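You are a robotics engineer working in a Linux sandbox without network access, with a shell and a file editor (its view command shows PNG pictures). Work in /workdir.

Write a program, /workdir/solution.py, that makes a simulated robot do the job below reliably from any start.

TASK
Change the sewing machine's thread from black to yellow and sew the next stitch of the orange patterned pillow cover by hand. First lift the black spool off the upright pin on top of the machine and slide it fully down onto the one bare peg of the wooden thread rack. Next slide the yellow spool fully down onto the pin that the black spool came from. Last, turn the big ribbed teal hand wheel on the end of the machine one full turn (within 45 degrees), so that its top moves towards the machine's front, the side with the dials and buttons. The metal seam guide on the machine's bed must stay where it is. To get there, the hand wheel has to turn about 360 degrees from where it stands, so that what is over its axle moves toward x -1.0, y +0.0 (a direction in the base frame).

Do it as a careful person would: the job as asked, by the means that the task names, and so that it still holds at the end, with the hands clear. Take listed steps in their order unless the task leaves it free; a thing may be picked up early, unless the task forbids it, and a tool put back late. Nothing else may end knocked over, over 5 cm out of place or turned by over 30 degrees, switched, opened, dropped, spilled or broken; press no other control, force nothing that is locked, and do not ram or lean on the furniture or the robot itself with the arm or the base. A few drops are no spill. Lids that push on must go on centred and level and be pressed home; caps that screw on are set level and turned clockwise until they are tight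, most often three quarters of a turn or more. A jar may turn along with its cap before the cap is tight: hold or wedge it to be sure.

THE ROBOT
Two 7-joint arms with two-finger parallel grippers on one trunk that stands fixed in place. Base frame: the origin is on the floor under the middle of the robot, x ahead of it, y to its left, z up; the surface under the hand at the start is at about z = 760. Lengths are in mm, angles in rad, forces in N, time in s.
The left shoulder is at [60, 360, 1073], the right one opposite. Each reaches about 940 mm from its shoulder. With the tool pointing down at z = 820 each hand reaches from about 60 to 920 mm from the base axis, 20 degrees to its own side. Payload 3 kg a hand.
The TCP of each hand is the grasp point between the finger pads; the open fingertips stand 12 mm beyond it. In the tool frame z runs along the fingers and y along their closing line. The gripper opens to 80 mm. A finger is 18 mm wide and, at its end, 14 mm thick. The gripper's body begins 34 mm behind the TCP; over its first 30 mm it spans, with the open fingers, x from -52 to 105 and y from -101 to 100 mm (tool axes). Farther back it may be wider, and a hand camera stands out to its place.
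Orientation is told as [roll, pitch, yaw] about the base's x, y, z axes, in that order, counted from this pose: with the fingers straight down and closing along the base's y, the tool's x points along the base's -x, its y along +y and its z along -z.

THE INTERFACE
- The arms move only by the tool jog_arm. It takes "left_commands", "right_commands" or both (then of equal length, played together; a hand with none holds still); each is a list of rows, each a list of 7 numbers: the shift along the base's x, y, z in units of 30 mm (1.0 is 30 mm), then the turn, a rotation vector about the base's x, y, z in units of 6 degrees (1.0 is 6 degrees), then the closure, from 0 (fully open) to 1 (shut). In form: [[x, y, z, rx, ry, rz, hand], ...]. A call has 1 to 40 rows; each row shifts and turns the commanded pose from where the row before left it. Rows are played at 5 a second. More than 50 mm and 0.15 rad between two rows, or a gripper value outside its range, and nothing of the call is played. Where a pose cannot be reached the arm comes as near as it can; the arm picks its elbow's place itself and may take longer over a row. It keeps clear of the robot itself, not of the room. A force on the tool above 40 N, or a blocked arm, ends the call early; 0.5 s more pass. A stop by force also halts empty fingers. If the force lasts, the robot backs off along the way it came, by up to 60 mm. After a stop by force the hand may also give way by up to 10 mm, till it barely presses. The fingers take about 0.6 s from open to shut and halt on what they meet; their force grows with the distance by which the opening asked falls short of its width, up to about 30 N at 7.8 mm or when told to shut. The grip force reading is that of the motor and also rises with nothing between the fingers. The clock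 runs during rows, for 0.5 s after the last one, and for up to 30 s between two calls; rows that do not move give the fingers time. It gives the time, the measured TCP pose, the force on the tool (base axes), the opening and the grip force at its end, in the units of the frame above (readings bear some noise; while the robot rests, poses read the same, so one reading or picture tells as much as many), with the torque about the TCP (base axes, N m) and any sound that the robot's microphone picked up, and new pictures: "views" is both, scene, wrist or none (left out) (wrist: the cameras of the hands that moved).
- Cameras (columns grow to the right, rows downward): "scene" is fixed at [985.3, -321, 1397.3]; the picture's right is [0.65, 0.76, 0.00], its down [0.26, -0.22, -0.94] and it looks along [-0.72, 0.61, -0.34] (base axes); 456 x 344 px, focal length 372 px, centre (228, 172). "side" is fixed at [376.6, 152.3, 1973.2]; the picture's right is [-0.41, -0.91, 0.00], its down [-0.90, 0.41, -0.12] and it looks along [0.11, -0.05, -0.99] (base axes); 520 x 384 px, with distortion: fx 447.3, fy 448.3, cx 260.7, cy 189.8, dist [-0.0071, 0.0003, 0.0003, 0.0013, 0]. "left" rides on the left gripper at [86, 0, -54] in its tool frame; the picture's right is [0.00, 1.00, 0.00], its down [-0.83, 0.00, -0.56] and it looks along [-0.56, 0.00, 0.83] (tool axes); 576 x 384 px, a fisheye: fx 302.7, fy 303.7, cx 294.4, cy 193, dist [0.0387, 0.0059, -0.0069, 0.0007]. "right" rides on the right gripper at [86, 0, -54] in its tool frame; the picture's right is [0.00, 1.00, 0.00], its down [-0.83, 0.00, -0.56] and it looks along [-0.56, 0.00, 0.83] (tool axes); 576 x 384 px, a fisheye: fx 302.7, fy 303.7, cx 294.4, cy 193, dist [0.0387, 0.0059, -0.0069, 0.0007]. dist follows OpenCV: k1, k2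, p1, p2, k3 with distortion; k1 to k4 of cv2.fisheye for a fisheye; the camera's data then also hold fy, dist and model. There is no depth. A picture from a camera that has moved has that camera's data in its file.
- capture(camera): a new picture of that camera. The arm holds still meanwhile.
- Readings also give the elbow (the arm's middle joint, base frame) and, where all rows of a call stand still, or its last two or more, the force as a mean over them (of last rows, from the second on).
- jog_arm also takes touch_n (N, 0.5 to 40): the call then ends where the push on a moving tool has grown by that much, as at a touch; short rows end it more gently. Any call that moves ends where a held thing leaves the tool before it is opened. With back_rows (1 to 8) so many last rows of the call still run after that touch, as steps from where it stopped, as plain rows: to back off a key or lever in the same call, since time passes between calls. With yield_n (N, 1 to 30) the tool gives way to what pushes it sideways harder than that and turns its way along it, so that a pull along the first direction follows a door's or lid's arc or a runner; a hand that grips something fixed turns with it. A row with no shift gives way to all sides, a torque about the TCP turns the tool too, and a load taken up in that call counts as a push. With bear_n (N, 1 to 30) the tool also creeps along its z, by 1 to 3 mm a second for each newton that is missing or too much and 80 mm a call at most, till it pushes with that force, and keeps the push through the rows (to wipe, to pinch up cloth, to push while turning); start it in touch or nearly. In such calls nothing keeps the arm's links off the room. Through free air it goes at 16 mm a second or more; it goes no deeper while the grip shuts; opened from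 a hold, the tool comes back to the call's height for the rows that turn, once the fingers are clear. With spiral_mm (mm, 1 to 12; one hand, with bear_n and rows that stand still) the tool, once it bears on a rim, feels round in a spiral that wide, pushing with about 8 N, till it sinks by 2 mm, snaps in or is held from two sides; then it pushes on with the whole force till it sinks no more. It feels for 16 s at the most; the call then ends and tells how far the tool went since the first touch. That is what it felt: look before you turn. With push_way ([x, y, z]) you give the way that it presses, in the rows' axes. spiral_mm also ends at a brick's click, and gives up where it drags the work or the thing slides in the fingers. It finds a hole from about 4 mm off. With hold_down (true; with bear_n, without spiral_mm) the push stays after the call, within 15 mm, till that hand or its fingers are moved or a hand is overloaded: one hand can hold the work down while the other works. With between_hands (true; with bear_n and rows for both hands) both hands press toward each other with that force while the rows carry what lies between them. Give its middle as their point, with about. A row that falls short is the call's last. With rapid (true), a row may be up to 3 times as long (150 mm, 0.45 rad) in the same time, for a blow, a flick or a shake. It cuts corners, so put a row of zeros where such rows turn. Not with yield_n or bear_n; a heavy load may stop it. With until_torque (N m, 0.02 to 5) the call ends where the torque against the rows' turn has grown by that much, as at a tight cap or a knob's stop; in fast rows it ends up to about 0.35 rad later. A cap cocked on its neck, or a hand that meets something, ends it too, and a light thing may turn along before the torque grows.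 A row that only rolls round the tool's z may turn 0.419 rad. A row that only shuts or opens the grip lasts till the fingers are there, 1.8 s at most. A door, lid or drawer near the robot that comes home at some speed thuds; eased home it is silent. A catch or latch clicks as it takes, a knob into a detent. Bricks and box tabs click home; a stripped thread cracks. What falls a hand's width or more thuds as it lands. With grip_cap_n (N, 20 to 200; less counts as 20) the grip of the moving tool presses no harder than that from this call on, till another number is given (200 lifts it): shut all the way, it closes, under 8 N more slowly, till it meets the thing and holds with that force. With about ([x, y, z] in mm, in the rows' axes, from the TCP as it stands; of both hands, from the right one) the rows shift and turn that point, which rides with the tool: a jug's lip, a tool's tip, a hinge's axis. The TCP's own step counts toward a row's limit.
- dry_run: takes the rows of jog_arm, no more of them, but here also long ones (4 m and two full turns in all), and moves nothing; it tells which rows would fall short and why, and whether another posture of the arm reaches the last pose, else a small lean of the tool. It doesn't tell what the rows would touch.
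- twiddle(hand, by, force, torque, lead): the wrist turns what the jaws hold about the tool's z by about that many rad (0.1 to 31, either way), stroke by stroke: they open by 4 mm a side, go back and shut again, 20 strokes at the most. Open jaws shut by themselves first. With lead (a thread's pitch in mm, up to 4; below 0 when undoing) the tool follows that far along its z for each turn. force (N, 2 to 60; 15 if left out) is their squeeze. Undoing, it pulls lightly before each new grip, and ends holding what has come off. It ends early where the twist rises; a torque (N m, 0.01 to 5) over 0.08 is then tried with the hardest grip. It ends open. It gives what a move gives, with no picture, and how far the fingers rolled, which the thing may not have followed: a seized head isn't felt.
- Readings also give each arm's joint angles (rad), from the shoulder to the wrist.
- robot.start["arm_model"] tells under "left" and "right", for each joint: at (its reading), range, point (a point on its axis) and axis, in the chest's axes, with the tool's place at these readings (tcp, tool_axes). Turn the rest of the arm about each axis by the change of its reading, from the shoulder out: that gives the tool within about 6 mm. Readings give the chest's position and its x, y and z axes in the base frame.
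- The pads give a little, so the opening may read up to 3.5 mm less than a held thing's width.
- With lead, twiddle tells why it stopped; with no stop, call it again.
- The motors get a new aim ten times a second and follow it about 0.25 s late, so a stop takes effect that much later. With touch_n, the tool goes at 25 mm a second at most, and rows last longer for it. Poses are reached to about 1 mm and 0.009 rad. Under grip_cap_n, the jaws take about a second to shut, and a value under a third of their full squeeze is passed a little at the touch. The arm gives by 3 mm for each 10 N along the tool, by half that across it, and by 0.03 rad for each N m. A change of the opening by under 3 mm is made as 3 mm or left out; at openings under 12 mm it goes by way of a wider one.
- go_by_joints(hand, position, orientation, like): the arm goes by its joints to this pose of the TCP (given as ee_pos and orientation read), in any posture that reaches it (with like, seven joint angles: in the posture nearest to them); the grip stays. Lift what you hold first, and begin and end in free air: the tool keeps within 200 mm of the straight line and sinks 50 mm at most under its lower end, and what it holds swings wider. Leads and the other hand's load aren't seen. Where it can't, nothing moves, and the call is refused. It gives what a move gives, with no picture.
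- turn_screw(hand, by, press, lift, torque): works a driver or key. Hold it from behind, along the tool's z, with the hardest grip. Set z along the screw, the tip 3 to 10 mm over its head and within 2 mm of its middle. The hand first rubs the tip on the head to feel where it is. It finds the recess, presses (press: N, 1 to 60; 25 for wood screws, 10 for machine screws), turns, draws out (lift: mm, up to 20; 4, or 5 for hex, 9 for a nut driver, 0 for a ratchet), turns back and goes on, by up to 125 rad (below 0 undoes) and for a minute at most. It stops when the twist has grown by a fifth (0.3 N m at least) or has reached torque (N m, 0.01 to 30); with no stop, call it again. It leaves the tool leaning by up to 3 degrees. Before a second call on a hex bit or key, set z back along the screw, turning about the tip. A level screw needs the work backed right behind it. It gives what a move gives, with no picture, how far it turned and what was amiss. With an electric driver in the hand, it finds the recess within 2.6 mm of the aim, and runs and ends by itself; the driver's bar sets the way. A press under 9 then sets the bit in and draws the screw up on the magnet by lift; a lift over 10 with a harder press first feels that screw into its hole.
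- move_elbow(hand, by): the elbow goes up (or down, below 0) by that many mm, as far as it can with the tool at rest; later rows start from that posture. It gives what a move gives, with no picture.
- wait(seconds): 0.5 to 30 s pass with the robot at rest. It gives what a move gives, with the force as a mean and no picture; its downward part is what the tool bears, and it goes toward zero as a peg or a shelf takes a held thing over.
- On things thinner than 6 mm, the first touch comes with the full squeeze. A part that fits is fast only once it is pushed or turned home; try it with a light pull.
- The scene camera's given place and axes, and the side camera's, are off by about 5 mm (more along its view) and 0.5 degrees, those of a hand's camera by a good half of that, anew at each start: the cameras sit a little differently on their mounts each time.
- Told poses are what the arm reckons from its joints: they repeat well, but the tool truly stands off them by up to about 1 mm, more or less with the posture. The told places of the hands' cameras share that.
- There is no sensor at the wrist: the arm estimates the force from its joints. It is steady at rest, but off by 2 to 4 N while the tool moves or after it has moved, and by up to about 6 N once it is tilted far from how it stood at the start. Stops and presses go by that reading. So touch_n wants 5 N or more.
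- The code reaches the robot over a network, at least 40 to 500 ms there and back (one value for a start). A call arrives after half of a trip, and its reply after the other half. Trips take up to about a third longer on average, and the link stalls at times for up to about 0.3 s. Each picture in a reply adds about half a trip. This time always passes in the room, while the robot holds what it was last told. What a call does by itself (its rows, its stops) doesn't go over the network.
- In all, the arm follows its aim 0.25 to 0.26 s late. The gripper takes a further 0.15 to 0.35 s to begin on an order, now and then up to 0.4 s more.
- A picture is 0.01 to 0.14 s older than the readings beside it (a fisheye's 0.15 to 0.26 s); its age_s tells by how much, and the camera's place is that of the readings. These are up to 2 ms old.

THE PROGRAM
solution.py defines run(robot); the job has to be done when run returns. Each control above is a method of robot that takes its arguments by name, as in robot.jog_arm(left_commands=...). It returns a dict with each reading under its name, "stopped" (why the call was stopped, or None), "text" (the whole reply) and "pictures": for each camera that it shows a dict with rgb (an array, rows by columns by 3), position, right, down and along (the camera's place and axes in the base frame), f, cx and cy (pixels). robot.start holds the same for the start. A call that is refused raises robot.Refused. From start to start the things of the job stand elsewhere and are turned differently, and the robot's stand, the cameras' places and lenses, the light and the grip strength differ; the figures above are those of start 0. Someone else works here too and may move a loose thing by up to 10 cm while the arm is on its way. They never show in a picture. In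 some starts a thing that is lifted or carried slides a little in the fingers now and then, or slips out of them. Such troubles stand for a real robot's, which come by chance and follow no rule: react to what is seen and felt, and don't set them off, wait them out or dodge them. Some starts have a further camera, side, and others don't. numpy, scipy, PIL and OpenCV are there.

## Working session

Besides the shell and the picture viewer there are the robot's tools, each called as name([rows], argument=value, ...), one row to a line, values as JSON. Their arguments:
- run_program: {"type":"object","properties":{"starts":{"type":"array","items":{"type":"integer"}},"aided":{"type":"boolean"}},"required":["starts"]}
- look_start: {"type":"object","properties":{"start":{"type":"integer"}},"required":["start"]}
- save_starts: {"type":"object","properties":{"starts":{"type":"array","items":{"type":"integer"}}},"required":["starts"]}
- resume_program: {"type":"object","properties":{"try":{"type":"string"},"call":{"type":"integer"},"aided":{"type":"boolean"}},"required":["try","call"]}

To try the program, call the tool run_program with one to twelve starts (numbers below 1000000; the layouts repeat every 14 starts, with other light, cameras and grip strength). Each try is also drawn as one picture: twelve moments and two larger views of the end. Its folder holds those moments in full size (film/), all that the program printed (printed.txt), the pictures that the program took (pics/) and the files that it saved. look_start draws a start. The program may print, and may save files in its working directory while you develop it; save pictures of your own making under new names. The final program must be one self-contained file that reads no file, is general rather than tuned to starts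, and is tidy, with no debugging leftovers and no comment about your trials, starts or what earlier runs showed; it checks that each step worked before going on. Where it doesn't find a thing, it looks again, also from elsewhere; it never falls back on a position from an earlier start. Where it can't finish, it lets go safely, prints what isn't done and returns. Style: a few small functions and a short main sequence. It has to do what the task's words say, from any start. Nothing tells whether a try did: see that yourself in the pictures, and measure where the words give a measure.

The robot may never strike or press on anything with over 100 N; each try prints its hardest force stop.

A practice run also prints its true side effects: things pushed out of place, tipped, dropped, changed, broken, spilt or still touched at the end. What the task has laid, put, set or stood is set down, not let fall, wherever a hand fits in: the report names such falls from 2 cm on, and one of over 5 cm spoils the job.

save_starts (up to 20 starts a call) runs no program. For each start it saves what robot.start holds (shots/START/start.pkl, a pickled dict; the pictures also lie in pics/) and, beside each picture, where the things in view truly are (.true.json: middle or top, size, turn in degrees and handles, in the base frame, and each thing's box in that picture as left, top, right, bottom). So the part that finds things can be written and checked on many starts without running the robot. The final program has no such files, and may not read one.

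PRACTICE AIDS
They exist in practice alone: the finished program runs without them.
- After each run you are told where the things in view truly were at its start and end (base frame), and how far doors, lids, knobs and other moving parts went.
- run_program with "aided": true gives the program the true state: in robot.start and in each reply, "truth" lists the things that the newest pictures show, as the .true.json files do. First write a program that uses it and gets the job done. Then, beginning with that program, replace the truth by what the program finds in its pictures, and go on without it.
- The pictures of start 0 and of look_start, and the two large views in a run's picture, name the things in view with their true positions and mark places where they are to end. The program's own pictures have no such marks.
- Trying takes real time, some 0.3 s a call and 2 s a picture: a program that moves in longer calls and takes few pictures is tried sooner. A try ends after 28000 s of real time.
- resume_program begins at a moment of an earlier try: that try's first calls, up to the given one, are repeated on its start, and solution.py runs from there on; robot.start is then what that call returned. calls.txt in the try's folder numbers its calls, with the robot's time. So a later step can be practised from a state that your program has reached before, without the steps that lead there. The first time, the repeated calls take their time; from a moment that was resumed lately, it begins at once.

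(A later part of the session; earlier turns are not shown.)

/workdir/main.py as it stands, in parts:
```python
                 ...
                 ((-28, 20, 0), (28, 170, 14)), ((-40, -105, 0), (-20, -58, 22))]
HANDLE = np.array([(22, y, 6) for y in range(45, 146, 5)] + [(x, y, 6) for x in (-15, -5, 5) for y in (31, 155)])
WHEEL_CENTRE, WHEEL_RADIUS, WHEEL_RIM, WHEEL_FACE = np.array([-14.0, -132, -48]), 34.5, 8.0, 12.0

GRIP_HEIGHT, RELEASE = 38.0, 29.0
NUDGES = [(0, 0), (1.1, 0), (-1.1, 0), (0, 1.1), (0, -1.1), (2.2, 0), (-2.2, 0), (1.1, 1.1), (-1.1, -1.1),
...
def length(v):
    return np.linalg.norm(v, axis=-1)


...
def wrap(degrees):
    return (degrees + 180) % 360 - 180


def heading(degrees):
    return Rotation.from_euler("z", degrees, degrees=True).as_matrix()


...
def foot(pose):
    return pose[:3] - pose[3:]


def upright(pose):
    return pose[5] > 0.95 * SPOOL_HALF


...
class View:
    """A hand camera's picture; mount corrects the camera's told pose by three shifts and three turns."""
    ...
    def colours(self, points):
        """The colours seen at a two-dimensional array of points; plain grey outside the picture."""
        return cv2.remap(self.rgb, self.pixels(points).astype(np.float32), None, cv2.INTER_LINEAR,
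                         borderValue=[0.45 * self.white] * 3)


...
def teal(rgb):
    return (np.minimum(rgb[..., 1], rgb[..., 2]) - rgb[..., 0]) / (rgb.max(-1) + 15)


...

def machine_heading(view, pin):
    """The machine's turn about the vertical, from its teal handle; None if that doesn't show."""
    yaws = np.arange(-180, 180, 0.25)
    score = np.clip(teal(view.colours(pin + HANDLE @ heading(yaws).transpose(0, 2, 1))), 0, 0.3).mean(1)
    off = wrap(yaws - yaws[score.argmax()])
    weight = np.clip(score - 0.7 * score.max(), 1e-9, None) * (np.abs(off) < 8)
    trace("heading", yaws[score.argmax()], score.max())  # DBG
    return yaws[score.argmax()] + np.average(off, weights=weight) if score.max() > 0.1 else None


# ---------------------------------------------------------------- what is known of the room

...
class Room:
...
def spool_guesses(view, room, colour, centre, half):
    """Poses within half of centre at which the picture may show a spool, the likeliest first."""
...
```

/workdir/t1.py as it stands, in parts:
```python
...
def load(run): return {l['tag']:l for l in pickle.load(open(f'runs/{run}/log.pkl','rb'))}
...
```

View /workdir/view/a.png

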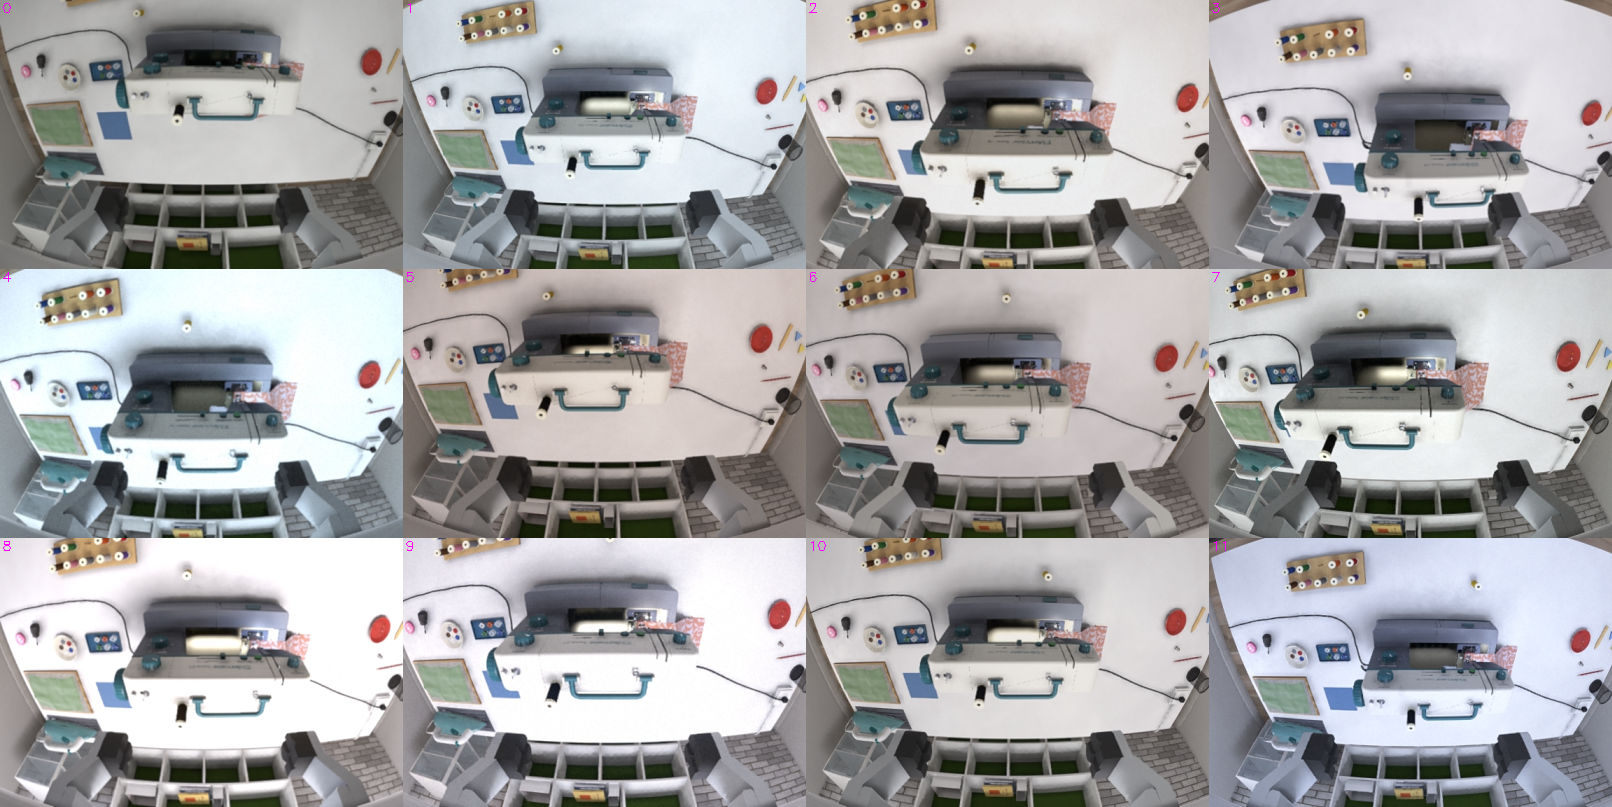

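View /workdir/view/b.png

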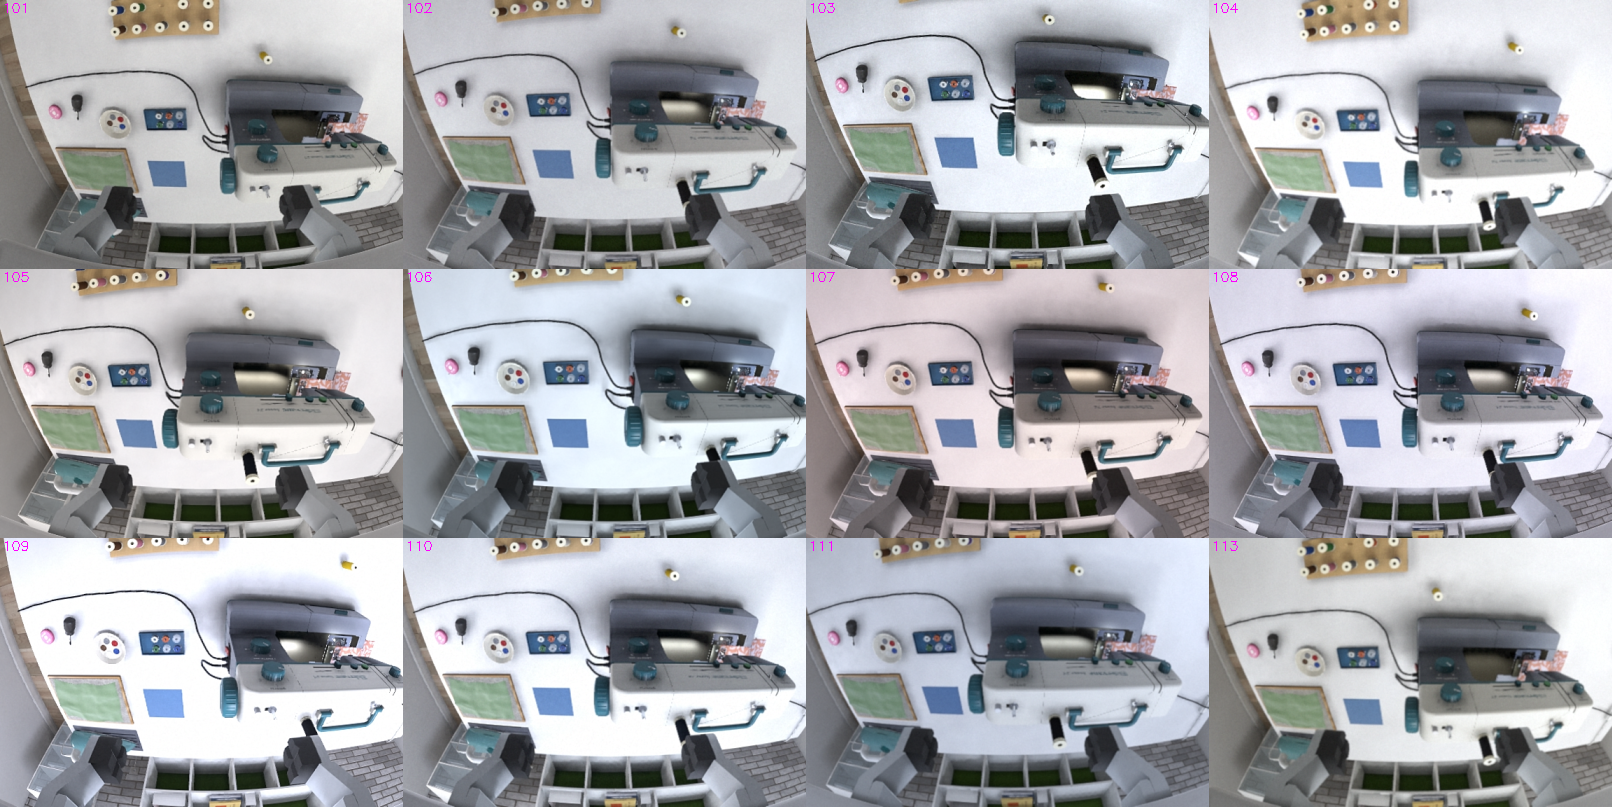

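```bash
cd /workdir && cp main.py main_v2.py && python - <<'EOF'
s=open('main.py').read()
s=s.replace('''HANDLE = np.array([(22, y, 6) for y in range(45, 146, 5)] + [(x, y, 6) for x in (-15, -5, 5) for y in (31, 155)])
''','''HANDLE = np.array([(22, y, 6) for y in range(45, 146, 5)] + [(x, y, 6) for x in (-15, -5, 5) for y in (31, 155)])
BESIDE_HANDLE = np.array([(x, y, 3) for x in (-2, 42) for y in range(55, 136, 20)] + [(-20, -40, 0), (0, 200, 0)])
KNOBS = np.array([(-14, -131, -15), (-71, -62, -46), (-71, 223, -46)])
''')
a=s.index('def machine_heading'); b=s.index('# ---------------------------------------------------------------- what is known')
s=s[:a]+'''def machine_heading(view, pin, yaws):
    """The machine's turn about the vertical, from its teal handle and knobs, and how well these match (0 to 1)."""
    def teal_share(points):
        return np.clip(teal(view.colours(pin + points @ heading(yaws).transpose(0, 2, 1))) / 0.3, 0, 1).mean(1)

    score = 0.75 * teal_share(HANDLE) + 0.25 * teal_share(KNOBS) - teal_share(BESIDE_HANDLE)
    off = wrap(yaws - yaws[score.argmax()])
    weight = np.clip(score - 0.7 * score.max(), 1e-9, None) * (np.abs(off) < 8)
    trace("heading", yaws[score.argmax()], score.max())  # DBG
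    return yaws[score.argmax()] + np.average(off, weights=weight), score.max()


'''+s[b:]
open('main.py','w').write(s)
EOF
cat > t12.py <<'EOF'
import pickle,json,glob,time,re
src=open('main.py').read(); exec(src)
np.set_printoptions(precision=2,suppress=True,linewidth=200)
def trace(*a,**k): pass
PIN={}
for i in range(14):
    T=json.load(open(f'shots/{i}/pics/000_left.true.json'))['things']
    PIN[i]=np.array([t['top'] for t in T if t['name']=='spool pin'][0])-48*Z
print(PIN[0])
items=[(f's{i}',pickle.load(open(f'shots/{i}/start.pkl','rb'))['pictures']['left'],PIN[i%14]) for i in range(20)]
for r in sorted(glob.glob('runs/008*')):
    L=pickle.load(open(r+'/log.pkl','rb'))
    items+=[(r[-3:]+f':{k}',L[k]['pic'],PIN[int(r[-3:])%14]) for k in (0,1,2)]
for name,pic,pin in items:
    room=Room(); v=View(pic,np.zeros(6)); t=time.time()
    G=spool_guesses(v,room,black,v.eye+200*X,400)
    G=[(foot(p)-pin,*machine_heading(v,foot(p),np.arange(-180,180,.25))) for p in G if upright(p) and p[2]>1054]
    good=[g for g in G if length(g[0])<25]; bad=[g for g in G if length(g[0])>=25]
    print(name,'%.1fs'%(time.time()-t),[(g[0].round(),round(float(g[1]),1),round(float(g[2]),2)) for g in good],'bad',sorted([round(float(g[2]),2) for g in bad])[::-1][:3])
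EOF
python t12.py
```

```text
[ 622.  322. 1006.]
s0 1.2s [] bad [0.89, 0.12, 0.08]
s1 0.9s [] bad [0.85, 0.22, 0.2]
s2 1.3s [] bad [0.77, 0.13]
s3 1.2s [] bad [0.76, 0.13]
s4 1.3s [] bad [0.85, 0.84, 0.16]
s5 1.1s [] bad [0.85, 0.04, 0.0]
s6 0.9s [] bad [0.81, 0.21, 0.2]
s7 1.4s [] bad [0.96, 0.16]
s8 1.0s [] bad [0.75, 0.09, 0.07]
s9 0.9s [] bad [0.87, 0.18, 0.09]
s10 1.1s [] bad [0.89, 0.15, 0.12]
s11 1.1s [] bad [0.81, 0.18, 0.17]
s12 1.5s [] bad [0.88, 0.16]
s13 1.1s [] bad [0.89]
s14 1.1s [] bad [0.83, 0.2, 0.08]
s15 0.9s [] bad [0.85, 0.2, 0.11]
s16 0.8s [] bad [0.89, 0.06, 0.05]
s17 0.9s [] bad [0.8]
s18 0.9s [] bad [0.82, 0.15, 0.08]
s19 1.4s [] bad [0.82, 0.18]
101:0 1.3s [] bad [0.16]
101:1 1.3s [] bad [0.85, 0.85]
101:2 2.1s [] bad []
102:0 1.1s [] bad [0.88, 0.2, 0.16]
102:1 2.0s [] bad []
102:2 1.3s [] bad []
103:0 1.8s [] bad [0.88, 0.18, 0.14]
103:1 2.7s [] bad [0.6, 0.56, 0.22]
103:2 1.8s [] bad []
104:0 1.0s [] bad [0.22]
104:1 0.8s [] bad []
104:2 1.6s [] bad []
105:0 1.2s [] bad [0.95, 0.17]
105:1 1.9s [] bad [0.35, 0.05]
105:2 1.4s [] bad []
106:0 1.3s [] bad [0.1]
106:1 1.9s [] bad [0.27]
106:2 1.3s [] bad []
107:0 1.4s [] bad [0.73, 0.2, 0.12]
107:1 2.1s [] bad [0.15]
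107:2 1.6s [] bad []
108:0 1.3s [] bad [0.84, 0.15]
108:1 2.0s [] bad []
108:2 1.4s [] bad []
109:0 1.1s [] bad [0.84, 0.12]
109:1 2.3s [] bad [0.14]
109:2 1.7s [] bad []
110:0 1.2s [] bad [0.91, 0.14]
110:1 2.0s [] bad []
110:2 1.2s [] bad []
111:0 1.1s [] bad [0.71, 0.16, 0.12]
111:1 1.7s [] bad []
111:2 1.1s [] bad []
113:0 1.2s [] bad [0.45, 0.42, 0.17]
113:1 1.3s [] bad []
113:2 1.8s [] bad [0.04]
```

```bash
cd /workdir && sed -i 's/\[0\])-48\*Z/[0])/' t12.py && sed -i 's/for k in (0,1,2)/for k in (0,1)/' t12.py && python t12.py
```

```text
[ 622.  322. 1054.]
s0 1.2s [(array([-5., -2.,  0.]), -1.0, 0.89)] bad [0.12, 0.08, 0.08]
s1 1.0s [(array([-2.,  4.,  0.]), -0.4, 0.85)] bad [0.22, 0.2, 0.08]
s2 1.3s [(array([ 3., -2.,  0.]), -0.9, 0.77)] bad [0.13]
s3 1.3s [(array([-2.,  1.,  0.]), 1.6, 0.76)] bad [0.13]
s4 1.3s [(array([-2., -7.,  0.]), -0.5, 0.85), (array([-5., -7.,  0.]), -2.3, 0.84)] bad [0.16]
s5 1.1s [(array([-8., -4.,  0.]), 0.3, 0.85)] bad [0.04, 0.0, 0.0]
s6 1.0s [(array([-2., -2.,  0.]), -0.4, 0.81)] bad [0.21, 0.2, 0.07]
s7 1.5s [(array([-2., -0.,  0.]), -0.3, 0.96)] bad [0.16]
s8 1.1s [(array([ 3., -0.,  0.]), -0.0, 0.75)] bad [0.09, 0.07]
s9 0.9s [(array([ 0., -2.,  0.]), 0.4, 0.87)] bad [0.18, 0.09, 0.08]
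s10 1.1s [(array([-1., -5.,  0.]), 1.1, 0.89)] bad [0.15, 0.12]
s11 1.1s [(array([-0.,  1.,  0.]), 0.5, 0.81)] bad [0.18, 0.17]
s12 1.4s [(array([-2.,  0.,  0.]), 0.2, 0.88)] bad [0.16]
s13 1.1s [(array([-1., -1.,  0.]), 0.3, 0.89)] bad []
s14 1.1s [(array([-4., -1.,  0.]), 0.3, 0.83)] bad [0.2, 0.08, 0.07]
s15 0.9s [(array([-2., -2.,  0.]), 0.8, 0.85)] bad [0.2, 0.11, 0.09]
s16 0.9s [(array([ 1., -1.,  0.]), 0.1, 0.89)] bad [0.06, 0.05, 0.05]
s17 0.9s [(array([-2., -3.,  0.]), 1.2, 0.8)] bad []
s18 0.9s [(array([-4., -2.,  0.]), 0.3, 0.82)] bad [0.15, 0.08, 0.07]
s19 1.4s [(array([-6., -6.,  0.]), 0.8, 0.82)] bad [0.18]
101:0 1.4s [] bad [0.16]
101:1 1.4s [(array([-8.,  7.,  0.]), 0.4, 0.85), (array([-8.,  7.,  0.]), 0.4, 0.85)] bad []
102:0 1.1s [(array([ 2., -0.,  0.]), 0.6, 0.88)] bad [0.2, 0.16]
102:1 2.1s [] bad []
103:0 1.7s [(array([0., 0., 0.]), -0.3, 0.88)] bad [0.18, 0.14, 0.09]
103:1 2.8s [(array([3., 3., 0.]), -0.7, 0.6), (array([-3.,  3.,  0.]), -5.4, 0.56)] bad [0.22, 0.13]
104:0 1.0s [] bad [0.22]
104:1 0.9s [] bad []
105:0 1.4s [(array([ 3., -4.,  0.]), -1.6, 0.95)] bad [0.17]
105:1 2.0s [] bad [0.35, 0.05]
106:0 1.3s [] bad [0.1]
106:1 2.1s [] bad [0.27]
107:0 1.5s [(array([1., 4., 0.]), -1.3, 0.73)] bad [0.2, 0.12]
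107:1 2.2s [] bad [0.15]
108:0 1.3s [(array([-2.,  1.,  0.]), -1.3, 0.84)] bad [0.15]
108:1 2.1s [] bad []
109:0 1.2s [(array([0., 1., 0.]), -2.6, 0.84)] bad [0.12]
109:1 2.3s [] bad [0.14]
110:0 1.3s [(array([-3., -2.,  0.]), -2.6, 0.91)] bad [0.14]
110:1 2.2s [] bad []
111:0 1.3s [(array([-5., -0.,  0.]), 1.6, 0.71)] bad [0.16, 0.12, 0.08]
111:1 1.8s [] bad []
113:0 1.3s [(array([-4.,  2.,  0.]), 0.7, 0.42), (array([-10.,  -1.,   0.]), -1.9, 0.45)] bad [0.17]
113:1 1.4s [] bad []
```

```bash
cd /workdir && for r in runs/006* runs/007*; do echo $r; ls $r; grep -n -i "left the tool\|slip" $r/*.txt | head -5; done; cat runs/006_start2/printed.txt | tail -20
```

```text
runs/006_start1
calls.txt
film
film.png
log.pkl
out.txt
pics
printed.txt
solution.py
runs/006_start1/out.txt:45:yel_lift [-0.5 -0.6 -3.1] t 99.7 p [530.5 199.4 896.9] F [-2.8 -1.5 -0.1] M [ 0.2  -0.4   0.09] w 0.0 18.8 stopped in row 10 (left hand): the held thing left the tool; the commanded pose is now the measured one
runs/006_start2
calls.txt
film
film.png
log.pkl
out.txt
pics
printed.txt
solution.py
runs/006_start4
calls.txt
film
film.png
log.pkl
out.txt
pics
printed.txt
solution.py
runs/006_start4/out.txt:19:black_carry [49.2 42.8 -0.1] t 54.0 p [ 405.2   42.8 1179.9] F [ 0.6  0.4 -0.1] M [-0.03  0.27  0.01] w 0.0 24.4 stopped in row 11 (left hand): the held thing left the tool; the commanded pose is now the measured one
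runs/006_start7
calls.txt
film
film.png
log.pkl
out.txt
pics
printed.txt
solution.py
runs/007_start0
calls.txt
film
film.png
fits.pkl
log.pkl
out.txt
pics
printed.txt
solution.py
runs/007_start0/out.txt:33:l 58.8 [ 623.7  323.3 1162.5    0.     0.     0.5] [ -2.   -0.5 -16.6] F [-1.6  1.6 -1.2] w 0.0 pic13 stopped in row 6 (left hand): the held thing left the tool; the comman
```

```bash
cd /workdir && python - <<'EOF'
import pickle,numpy as np
for r in ('006_start1','006_start4'):
    L=pickle.load(open(f'runs/{r}/log.pkl','rb'))
    for l in L:
        t=l.get('truth')
        if t:
            th=t['things'] if isinstance(t,dict) else t
            print(r,l['tag'],[(x['name'],x.get('centre'),x.get('size')) for x in th if x['name'] in('thread spool','black spool','yellow spool') ][:3])
EOF
sed -n 25,60p runs/007_start0/out.txt
```

```text
006_start1 survey2 [('thread spool', [722.0, 272.0, 1082.0], [21.0, 21.0, 56.0]), ('thread spool', [531.0, 200.0, 788.0], [21.0, 21.0, 56.0])]
006_start1 survey1 [('thread spool', [722.0, 272.0, 1082.0], [21.0, 21.0, 56.0]), ('thread spool', [531.0, 200.0, 788.0], [21.0, 21.0, 56.0]), ('thread spool', [406.0, 104.0, 802.0], [21.0, 21.0, 56.0])]
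006_start1 cal0 [('thread spool', [722.0, 272.0, 1082.0], [21.0, 21.0, 56.0]), ('thread spool', [531.0, 200.0, 788.0], [21.0, 21.0, 56.0]), ('thread spool', [406.0, -52.0, 802.0], [21.0, 21.0, 56.0])]
006_start1 cal1 [('thread spool', [722.0, 272.0, 1082.0], [21.0, 21.0, 56.0]), ('thread spool', [531.0, 200.0, 788.0], [21.0, 21.0, 56.0]), ('thread spool', [406.0, -52.0, 802.0], [21.0, 21.0, 56.0])]
006_start1 cal2 [('thread spool', [722.0, 272.0, 1082.0], [21.0, 21.0, 56.0]), ('thread spool', [531.0, 200.0, 788.0], [21.0, 21.0, 56.0]), ('thread spool', [454.0, 0.0, 802.0], [21.0, 21.0, 56.0])]
006_start1 cal3 [('thread spool', [722.0, 272.0, 1082.0], [21.0, 21.0, 56.0]), ('thread spool', [531.0, 200.0, 788.0], [21.0, 21.0, 56.0]), ('thread spool', [406.0, 52.0, 802.0], [21.0, 21.0, 56.0])]
006_start1 cal4 [('thread spool', [722.0, 272.0, 1082.0], [21.0, 21.0, 56.0]), ('thread spool', [531.0, 200.0, 788.0], [21.0, 21.0, 56.0]), ('thread spool', [454.0, 0.0, 802.0], [21.0, 21.0, 56.0])]
006_start1 cal5 [('thread spool', [722.0, 272.0, 1082.0], [21.0, 21.0, 56.0]), ('thread spool', [531.0, 200.0, 788.0], [21.0, 21.0, 56.0]), ('thread spool', [454.0, 0.0, 802.0], [21.0, 21.0, 56.0])]
006_start1 black0 [('thread spool', [722.0, 272.0, 1082.0], [21.0, 21.0, 56.0]), ('thread spool', [531.0, 200.0, 788.0], [21.0, 21.0, 56.0])]
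006_start1 black1 [('thread spool', [722.0, 272.0, 1082.0], [21.0, 21.0, 56.0]), ('thread spool', [531.0, 200.0, 788.0], [21.0, 21.0, 56.0])]
006_start1 black2 [('thread spool', [722.0, 272.0, 1082.0], [21.0, 21.0, 56.0]), ('thread spool', [531.0, 200.0, 788.0], [21.0, 21.0, 56.0])]
006_start1 black_open [('thread spool', [722.0, 272.0, 1082.0], [21.0, 21.0, 56.0]), ('thread spool', [531.0, 200.0, 788.0], [21.0, 21.0, 56.0])]
006_start1 black_shut [('thread spool', [722.0, 272.0, 1082.0], [21.0, 21.0, 56.0]), ('thread spool', [531.0, 200.0, 788.0], [21.0, 21.0, 56.0])]
006_start1 black_lift [('thread spool', [721.0, 272.0, 1171.0], [21.0, 21.0, 56.0]), ('thread spool', [531.0, 200.0, 788.0], [21.0, 21.0, 56.0])]
006_start1 black_carry [('thread spool', [406.0, 0.0, 1172.0], [21.0, 21.0, 56.0]), ('thread spool', [531.0, 200.0, 788.0], [21.0, 21.0, 56.0]), ('thread spool', [454.0, 0.0, 802.0], [21.0, 21.0, 56.0])]
006_start1 black_rack [('thread spool', [406.0, -1.0, 935.0], [21.0, 21.0, 56.0]), ('thread spool', [531.0, 200.0, 788.0], [21.0, 21.0, 56.0]), ('thread spool', [454.0, 0.0, 802.0], [21.0, 21.0, 56.0])]
006_start1 peg_v0 [('thread spool', [406.0, -35.0, 873.0], [21.0, 21.0, 56.0]), ('thread spool', [531.0, 200.0, 788.0], [21.0, 21.0, 56.0]), ('thread spool', [406.0, -52.0, 802.0], [21.0, 21.0, 56.0])]
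006_start1 peg_v1 [('thread spool', [406.0, 35.0, 873.0], [21.0, 21.0, 56.0]), ('thread spool', [531.0, 200.0, 788.0], [21.0, 21.0, 56.0]), ('thread spool', [406.0, 52.0, 802.0], [21.0, 21.0, 56.0])]
006_start1 peg_v2 [('thread spool', [406.0, 0.0, 873.0], [21.0, 21.0, 56.0]), ('thread spool', [531.0, 200.0, 788.0], [21.0, 21.0, 56.0]), ('thread spool', [454.0, 0.0, 802.0], [21.0, 21.0, 56.0])]
006_start1 peg_half [('thread spool', [407.0, 0.0, 809.0], [21.0, 21.0, 56.0]), ('thread spool', [531.0, 200.0, 788.0], [21.0, 21.0, 56.0]), ('thread spool', [455.0, 0.0, 802.0], [21.0, 21.0, 56.0])]
006_start1 peg_seat [('thread spool', [408.0, -1.0, 802.0], [21.0, 21.0, 56.0]), ('thread spool', [531.0, 200.0, 788.0], [21.0, 21.0, 56.0]), ('thread spool', [455.0, 0.0, 802.0], [21.0, 21.0, 56.0])]
006_start1 peg_done [('thread spool', [407.0, -1.0, 802.0], [21.0, 21.0, 56.0]), ('thread spool', [531.0, 200.0, 788.0], [21.0, 21.0, 56.0]), ('thread spool', [455.0, -1.0, 802.0], [21.0, 21.0, 56.0])]
006_start1 yel_far [('thread spool', [407.0, -1.0, 802.0], [21.0, 21.0, 56.0]), ('thread spool', [531.0, 200.0, 788.0], [21.0, 21.0, 56.0]), ('thread spool', [455.0, 103.0, 802.0], [21.0, 21.0, 56.0])]
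006_start1 yel0 [('thread spool', [407.0, -1.0, 802.0], [21.0, 21.0, 56.0]), ('thread spool', [531.0, 200.0, 788.0], [21.0, 21.0, 56.0]), ('thread spool', [455.0, 103.0, 802.0], [21.0, 21.0, 56.0])]
006_start1 yel1 [('thread spool', [407.0, -1.0, 802.0], [21.0, 21.0, 56.0]), ('thread spool', [531.0, 200.0, 788.0], [21.0, 21.0, 56.0]), ('thread spool', [455.0, 103.0, 802.0], [21.0, 21.0, 56.0])]
006_start1 yel2 [('thread spool', [407.0, -1.0, 802.0], [21.0, 21.0, 56.0]), ('thread spool', [531.0, 200.0, 788.0], [21.0, 21.0, 56.0]), ('thread spool', [455.0, 103.0, 802.0], [21.0, 21.0, 56.0])]
006_start1 yel_open [('thread spool', [407.0, -1.0, 802.0], [21.0, 21.0, 56.0]), ('thread spool', [531.0, 200.0, 788.0], [21.0, 21.0, 56.0]), ('thread spool', [455.0, 103.0, 802.0], [21.0, 21.0, 56.0])]
006_start1 yel_shut [('thread spool', [407.0, -1.0, 802.0], [21.0, 21.0, 56.0]), ('thread spool', [531.0, 200.0, 789.0], [21.0, 21.0, 56.0]), ('thread spool', [455.0, 103.0, 802.0], [21.0, 21.0, 56.0])]
006_start1 yel_lift [('thread spool', [407.0, -1.0, 802.0], [21.0, 21.0, 56.0]), ('thread spool', [559.0, 158.0, 771.0], [21.0, 21.0, 56.0]), ('thread spool', [455.0, 103.0, 802.0], [21.0, 21.0, 56.0])]
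006_start1 yel_up [('thread spool', [407.0, -1.0, 802.0], [21.0, 21.0, 56.0]), ('thread spool', [551.0, 145.0, 770.0], [21.0, 21.0, 56.0])]
006_start1 survey3 [('thread spool', [407.0, -1.0, 802.0], [21.0, 21.0, 56.0]), ('thread spool', [551.0, 145.0, 770.0], [21.0, 21.0, 56.0])]
006_start1 w250 [('thread spool', [407.0, -1.0, 802.0], [21.0, 21.0, 56.0]), ('thread spool', [551.0, 145.0, 770.0], [21.0, 21.0, 56.0])]
006_start1 w90_0 [('thread spool', [407.0, -1.0, 802.0], [21.0, 21.0, 56.0]), ('thread spool', [551.0, 145.0, 770.0], [21.0, 21.0, 56.0])]
006_start1 w90_1 [('thread spool', [407.0, -1.0, 802.0], [21.0, 21.0, 56.0]), ('thread spool', [551.0, 145.0, 770.0], [21.0, 21.0, 56.0])]
006_start1 w90_2 [('thread spool', [407.0, -1.0, 802.0], [21.0, 21.0, 56.0]), ('thread spool', [551.0, 145.0, 770.0], [21.0, 21.0, 56.0])]
006_start1 w_open [('thread spool', [407.0, -1.0, 802.0], [21.0, 21.0, 56.0]), ('thread spool', [551.0, 145.0, 770.0], [21.0, 21.0, 56.0])]
006_start1 w_after [('thread spool', [407.0, -1.0, 802.0], [21.0, 21.0, 56.0]), ('thread spool', [551.0, 145.0, 770.0], [21.0, 21.0, 56.0])]
006_start4 survey2 [('thread spool', [672.0, 272.0, 1082.0], [21.0, 21.0, 56.0]), ('thread spool', [464.0, 312.0, 788.0], [21.0, 21.0, 56.0])]
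006_start4 survey1 [('thread spool', [672.0, 272.0, 1082.0], [21.0, 21.0, 56.0]), ('thread spool', [464.0, 312.0, 788.0], [21.0, 21.0, 56.0]), ('thread spool', [356.0, 104.0, 802.0], [21.0, 21.0, 56.0])]
006_start4 cal0 [('thread spool', [672.0, 272.0, 1082.0], [21.0, 21.0, 56.0]), ('thread spool', [464.0, 312.0, 788.0], [21.0, 21.0, 56.0]), ('thread spool', [356.0, -52.0, 802.0], [21.0, 21.0, 56.0])]
006_start4 cal1 [('thread spool', [672.0, 272.0, 1082.0], [21.0, 21.0, 56.0]), ('thread spool', [464.0, 312.0, 788.0], [21.0, 21.0, 56.0]), ('thread spool', [356.0, -52.0, 802.0], [21.0, 21.0, 56.0])]
006_start4 cal2 [('thread spool', [672.0, 272.0, 1082.0], [21.0, 21.0, 56.0]), ('thread spool', [464.0, 312.0, 788.0], [21.0, 21.0, 56.0]), ('thread spool', [404.0, 0.0, 802.0], [21.0, 21.0, 56.0])]
006_start4 cal3 [('thread spool', [672.0, 272.0, 1082.0], [21.0, 21.0, 56.0]), ('thread spool', [464.0, 312.0, 788.0], [21.0, 21.0, 56.0]), ('thread spool', [356.0, 52.0, 802.0], [21.0, 21.0, 56.0])]
006_start4 cal4 [('thread spool', [672.0, 272.0, 1082.0], [21.0, 21.0, 56.0]), ('thread spool', [464.0, 312.0, 788.0], [21.0, 21.0, 56.0]), ('thread spool', [404.0, 0.0, 802.0], [21.0, 21.0, 56.0])]
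006_start4 cal5 [('thread spool', [672.0, 272.0, 1082.0], [21.0, 21.0, 56.0]), ('thread spool', [464.0, 312.0, 788.0], [21.0, 21.0, 56.0]), ('thread spool', [404.0, 0.0, 802.0], [21.0, 21.0, 56.0])]
006_start4 black0 [('thread spool', [672.0, 272.0, 1082.0], [21.0, 21.0, 56.0]), ('thread spool', [464.0, 312.0, 788.0], [21.0, 21.0, 56.0])]
006_start4 black1 [('thread spool', [672.0, 272.0, 1082.0], [21.0, 21.0, 56.0]), ('thread spool', [464.0, 312.0, 788.0], [21.0, 21.0, 56.0])]
006_start4 black2 [('thread spool', [672.0, 272.0, 1082.0], [21.0, 21.0, 56.0]), ('thread spool', [464.0, 312.0, 788.0], [21.0, 21.0, 56.0])]
006_start4 black_open [('thread spool', [672.0, 272.0, 1082.0], [21.0, 21.0, 56.0]), ('thread spool', [464.0, 312.0, 788.0], [21.0, 21.0, 56.0])]
006_start4 black_shut [('thread spool', [672.0, 273.0, 1082.0], [21.0, 21.0, 56.0]), ('thread spool', [464.0, 312.0, 788.0], [21.0, 21.0, 56.0])]
006_start4 black_lift [('thread spool', [672.0, 273.0, 1172.0], [21.0, 21.0, 56.0]), ('thread spool', [464.0, 312.0, 788.0], [21.0, 21.0, 56.0])]
006_start4 black_carry [('thread spool', [486.0, 50.0, 770.0], [21.0, 21.0, 56.0]), ('thread spool', [464.0, 312.0, 788.0], [21.0, 21.0, 56.0]), ('thread spool', [404.0, 52.0, 802.0], [21.0, 21.0, 56.0])]
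006_start4 black_rack [('thread spool', [486.0, 50.0, 770.0], [21.0, 21.0, 56.0]), ('thread spool', [464.0, 312.0, 788.0], [21.0, 21.0, 56.0]), ('thread spool', [404.0, 0.0, 802.0], [21.0, 21.0, 56.0])]
006_start4 yel_far [('thread spool', [486.0, 50.0, 770.0], [21.0, 21.0, 56.0]), ('thread spool', [464.0, 312.0, 788.0], [21.0, 21.0, 56.0]), ('thread spool', [404.0, 52.0, 802.0], [21.0, 21.0, 56.0])]
006_start4 yel0 [('thread spool', [486.0, 50.0, 770.0], [21.0, 21.0, 56.0]), ('thread spool', [464.0, 312.0, 788.0], [21.0, 21.0, 56.0]), ('thread spool', [404.0, 0.0, 802.0], [21.0, 21.0, 56.0])]
006_start4 yel1 [('thread spool', [486.0, 50.0, 770.0], [21.0, 21.0, 56.0]), ('thread spool', [464.0, 312.0, 788.0], [21.0, 21.0, 56.0]), ('thread spool', [404.0, 104.0, 802.0], [21.0, 21.0, 56.0])]
006_start4 yel2 [('thread spool', [486.0, 50.0, 770.0], [21.0, 21.0, 56.0]), ('thread spool', [464.0, 312.0, 788.0], [21.0, 21.0, 56.0]), ('thread spool', [404.0, 52.0, 802.0], [21.0, 21.0, 56.0])]
006_start4 yel_open [('thread spool', [486.0, 50.0, 770.0], [21.0, 21.0, 56.0]), ('thread spool', [464.0, 312.0, 788.0], [21.0, 21.0, 56.0]), ('thread spool', [404.0, 52.0, 802.0], [21.0, 21.0, 56.0])]
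006_start4 yel_shut [('thread spool', [486.0, 50.0, 770.0], [21.0, 21.0, 56.0]), ('thread spool', [464.0, 312.0, 788.0], [21.0, 21.0, 56.0]), ('thread spool', [404.0, 52.0, 802.0], [21.0, 21.0, 56.0])]
006_start4 yel_lift [('thread spool', [486.0, 50.0, 770.0], [21.0, 21.0, 56.0]), ('thread spool', [464.0, 312.0, 788.0], [21.0, 21.0, 56.0]), ('thread spool', [404.0, 52.0, 802.0], [21.0, 21.0, 56.0])]
006_start4 yel_up [('thread spool', [486.0, 50.0, 770.0], [21.0, 21.0, 56.0]), ('thread spool', [464.0, 312.0, 788.0], [21.0, 21.0, 56.0]), ('thread spool', [404.0, 52.0, 802.0], [21.0, 21.0, 56.0])]
006_start4 survey3 [('thread spool', [486.0, 50.0, 770.0], [21.0, 21.0, 56.0]), ('thread spool', [464.0, 312.0, 788.0], [21.0, 21.0, 56.0])]
006_start4 w250 [('thread spool', [486.0, 50.0, 770.0], [21.0, 21.0, 56.0]), ('thread spool', [464.0, 312.0, 788.0], [21.0, 21.0, 56.0])]
006_start4 w90_0 [('thread spool', [486.0, 50.0, 770.0], [21.0, 21.0, 56.0]), ('thread spool', [464.0, 312.0, 788.0], [21.0, 21.0, 56.0])]
006_start4 w90_1 [('thread spool', [486.0, 50.0, 770.0], [21.0, 21.0, 56.0]), ('thread spool', [464.0, 312.0, 788.0], [21.0, 21.0, 56.0])]
006_start4 w90_2 [('thread spool', [486.0, 50.0, 770.0], [21.0, 21.0, 56.0]), ('thread spool', [464.0, 312.0, 788.0], [21.0, 21.0, 56.0])]
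006_start4 w_open [('thread spool', [486.0, 50.0, 770.0], [21.0, 21.0, 56.0]), ('thread spool', [464.0, 312.0, 788.0], [21.0, 21.0, 56.0])]
006_start4 w_after [('thread spool', [486.0, 50.0, 770.0], [21.0, 21.0, 56.0]), ('thread spool', [464.0, 312.0, 788.0], [21.0, 21.0, 56.0])]
l 48.7 [ 612.5  316.6 1165.     0.     0.    -0.2] [-1.3 -0.4  0.6] F [-0.9  0.7  0.7] w 43.9  
l 49.8 [ 622.2  322.6 1152.5    0.     0.     0.5] [-1.6 -0.7  0.9] F [ 0.6  0.9 -0.3] w 43.9  
l 51.2 [ 622.2  322.6 1117.5    0.     0.     0.5] [-1.6 -0.8  0.1] F [ 0.3  0.8 -0.5] w 43.9  
l 52.8 [ 623.7  323.3 1092.5    0.     0.     0.5] [-2.  -0.6  0.2] F [ 0.1  1.  -0.5] w 43.9  
l 54.3 [ 623.7  323.3 1092.5    0.     0.     0.5] [-2.  -0.7  0.4] F [ 0.   1.  -0.4] w 43.9 pic12 
    fit_spool [ 622.44  322.78 1082.01    0.09    0.1    28.  ] 0.94 1.00 fit#1
l 56.0 [ 623.7  323.3 1092.5    0.     0.     0.5] [-2.  -0.6  0.3] F [ 0.1  0.9 -0.4] w 21.3  
l 57.2 [ 623.7  323.3 1098.5    0.     0.     0.5] [-1.6 -0.8  0.8] F [-0.4  0.2 -0.2] w 21.3  
l 58.8 [ 623.7  323.3 1162.5    0.     0.     0.5] [ -2.   -0.5 -16.6] F [-1.6  1.6 -1.2] w 0.0 pic13 stopped in row 6 (left hand): the held thing left the tool; the comman
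    TROUBLE the spool is not in the fingers
l 60.1 [ 621.7  322.8 1145.9    0.     0.     0.5] [-0.1 -0.1 -0.1] F [-1.5  1.6 -1.2] w 43.4  
l 62.1 [ 621.7  322.8 1205.9    0.     0.     0.5] [-0.7 -0.3 -0.1] F [ 0.4  0.3 -1.4] w 43.4  
l 64.6 [ 500.  440. 1240.    0.    0.    0.] [ 0.  -0.2 -0.4] F [0.2 0.5 0. ] w 43.4 pic14 
    guesses [(1.0, [622, 322, 1064, -24, 14, 0]), (1.0, [622, 322, 1082, 0, 0, 28]), (0.65, [940, 139, 770, 14, 24, 0]), (0.65, [940, 139, 770, 14, 24, 0]), (0.57, [559, 436, 850, -20, 20, 0])]
l 67.7 [ 615.9  321.6 1147.3    0.     0.     0.5] [ 0.2 -0.5 -1. ] F [-1.7 -0.4 -0.6] w 43.4  
l 69.5 [ 616.2  286.6 1147.3    0.     0.     0.5] [-0.1 -0.1 -0.4] F [-0.3  0.5 -1.7] w 43.4 pic15 
l 71.5 [ 615.6  356.6 1147.3    0.     0.     0.5] [-0.   0.2 -0.1] F [ 0.4 -1.3 -2.4] w 43.4 pic16 
l 73.4 [ 615.9  321.6 1147.3    0.     0.     0.5] [-0.  -0.4 -0.2] F [ 0.2  1.  -0.2] w 43.4 pic17 
    guesses [(1.0, [622, 322, 1082, 0, 0, 28]), (0.75, [616, 322, 1064, 28, 0, 0])]
    fit_spool [ 622.23  322.83 1081.93   -0.1     0.07   28.  ] 0.95 0.96 fit#2
    heading -0.25 0.29
l 75.1 [ 615.9  321.6 1147.3    0.     0.     0.5] [-0.  -0.4 -0.2] F [ 0.2  1.  -0.2] w 43.4  
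l 76.2 [ 622.2  322.8 1151.9    0.     0.     0.1] [-0.3  0.5 -0.6] F [ 0.8  0.1 -0.9] w 43.4  
l 77.7 [ 622.2  322.8 1116.9    0.     0.     0.1] [-0.2  0.2 -0.7] F [ 0.7 -1.1 -0.1] w 43.4  
l 79.3 [ 622.5  322.7 1091.9    0.     0.     0.1] [-0.1 -0.1 -0.2] F [-0.6  0.7 -2.6] w 43.4  
l 80.7 [ 622.5  322.7 1091.9    0.     0.     0.1] [ 0.  -0.1 -0.2] F [-0.4  0.7 -2.6] w 43.4 pic18 
    fit_spool [ 622.33  322.96 1081.94    0.1     0.08   28.  ] 0.98 0.97 fit#3
l 82.9 [ 622.5  322.7 1091.9    0.     0.     0.1] [ 0.  -0.1 -0.2] F [-0.6  0.7 -2.6] w 21.3  
l 84.2 [ 622.5  322.7 1097.9    0.     0.     0.1] [-0.4  0.  -0.2] F [ 0.8  0.9 -0.6] w 21.3  
l 87.0 [ 622.5  322.7 1161.9    0.     0.     0.1] [ 0.  -0.2 -0.4] F [ 0.1  0.3 -2. ] w 21.3 pic19 
    fit_spool [ 622.35  323.01 1151.91    0.1    -0.05   28.  ] 0.99 0.51 fit#4
    HOLD [  0.15   0.5    9.59  -0.1    0.01 -28.  ] 0.99
l 91.7 [304.5  50.3 941.9   0.    0.    0.1] [-0.3  0.5 -0. ] F [ 1.5  1.2 -2. ] w 21.3 pic20 
    see_rack (array([330.67,  50.44, 829.92]), np.float64(0.0477940118944814), array([ True,  True, False,  True,  True,  True,  True, False,  True,  True]))
    fit_spool [304.03  51.21 932.16   0.13  -0.04  28.  ] 0.98 0.58 fit#5
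    HOLD [  0.16   0.39   9.74  -0.13   0.01 -28.  ] 0.98
```

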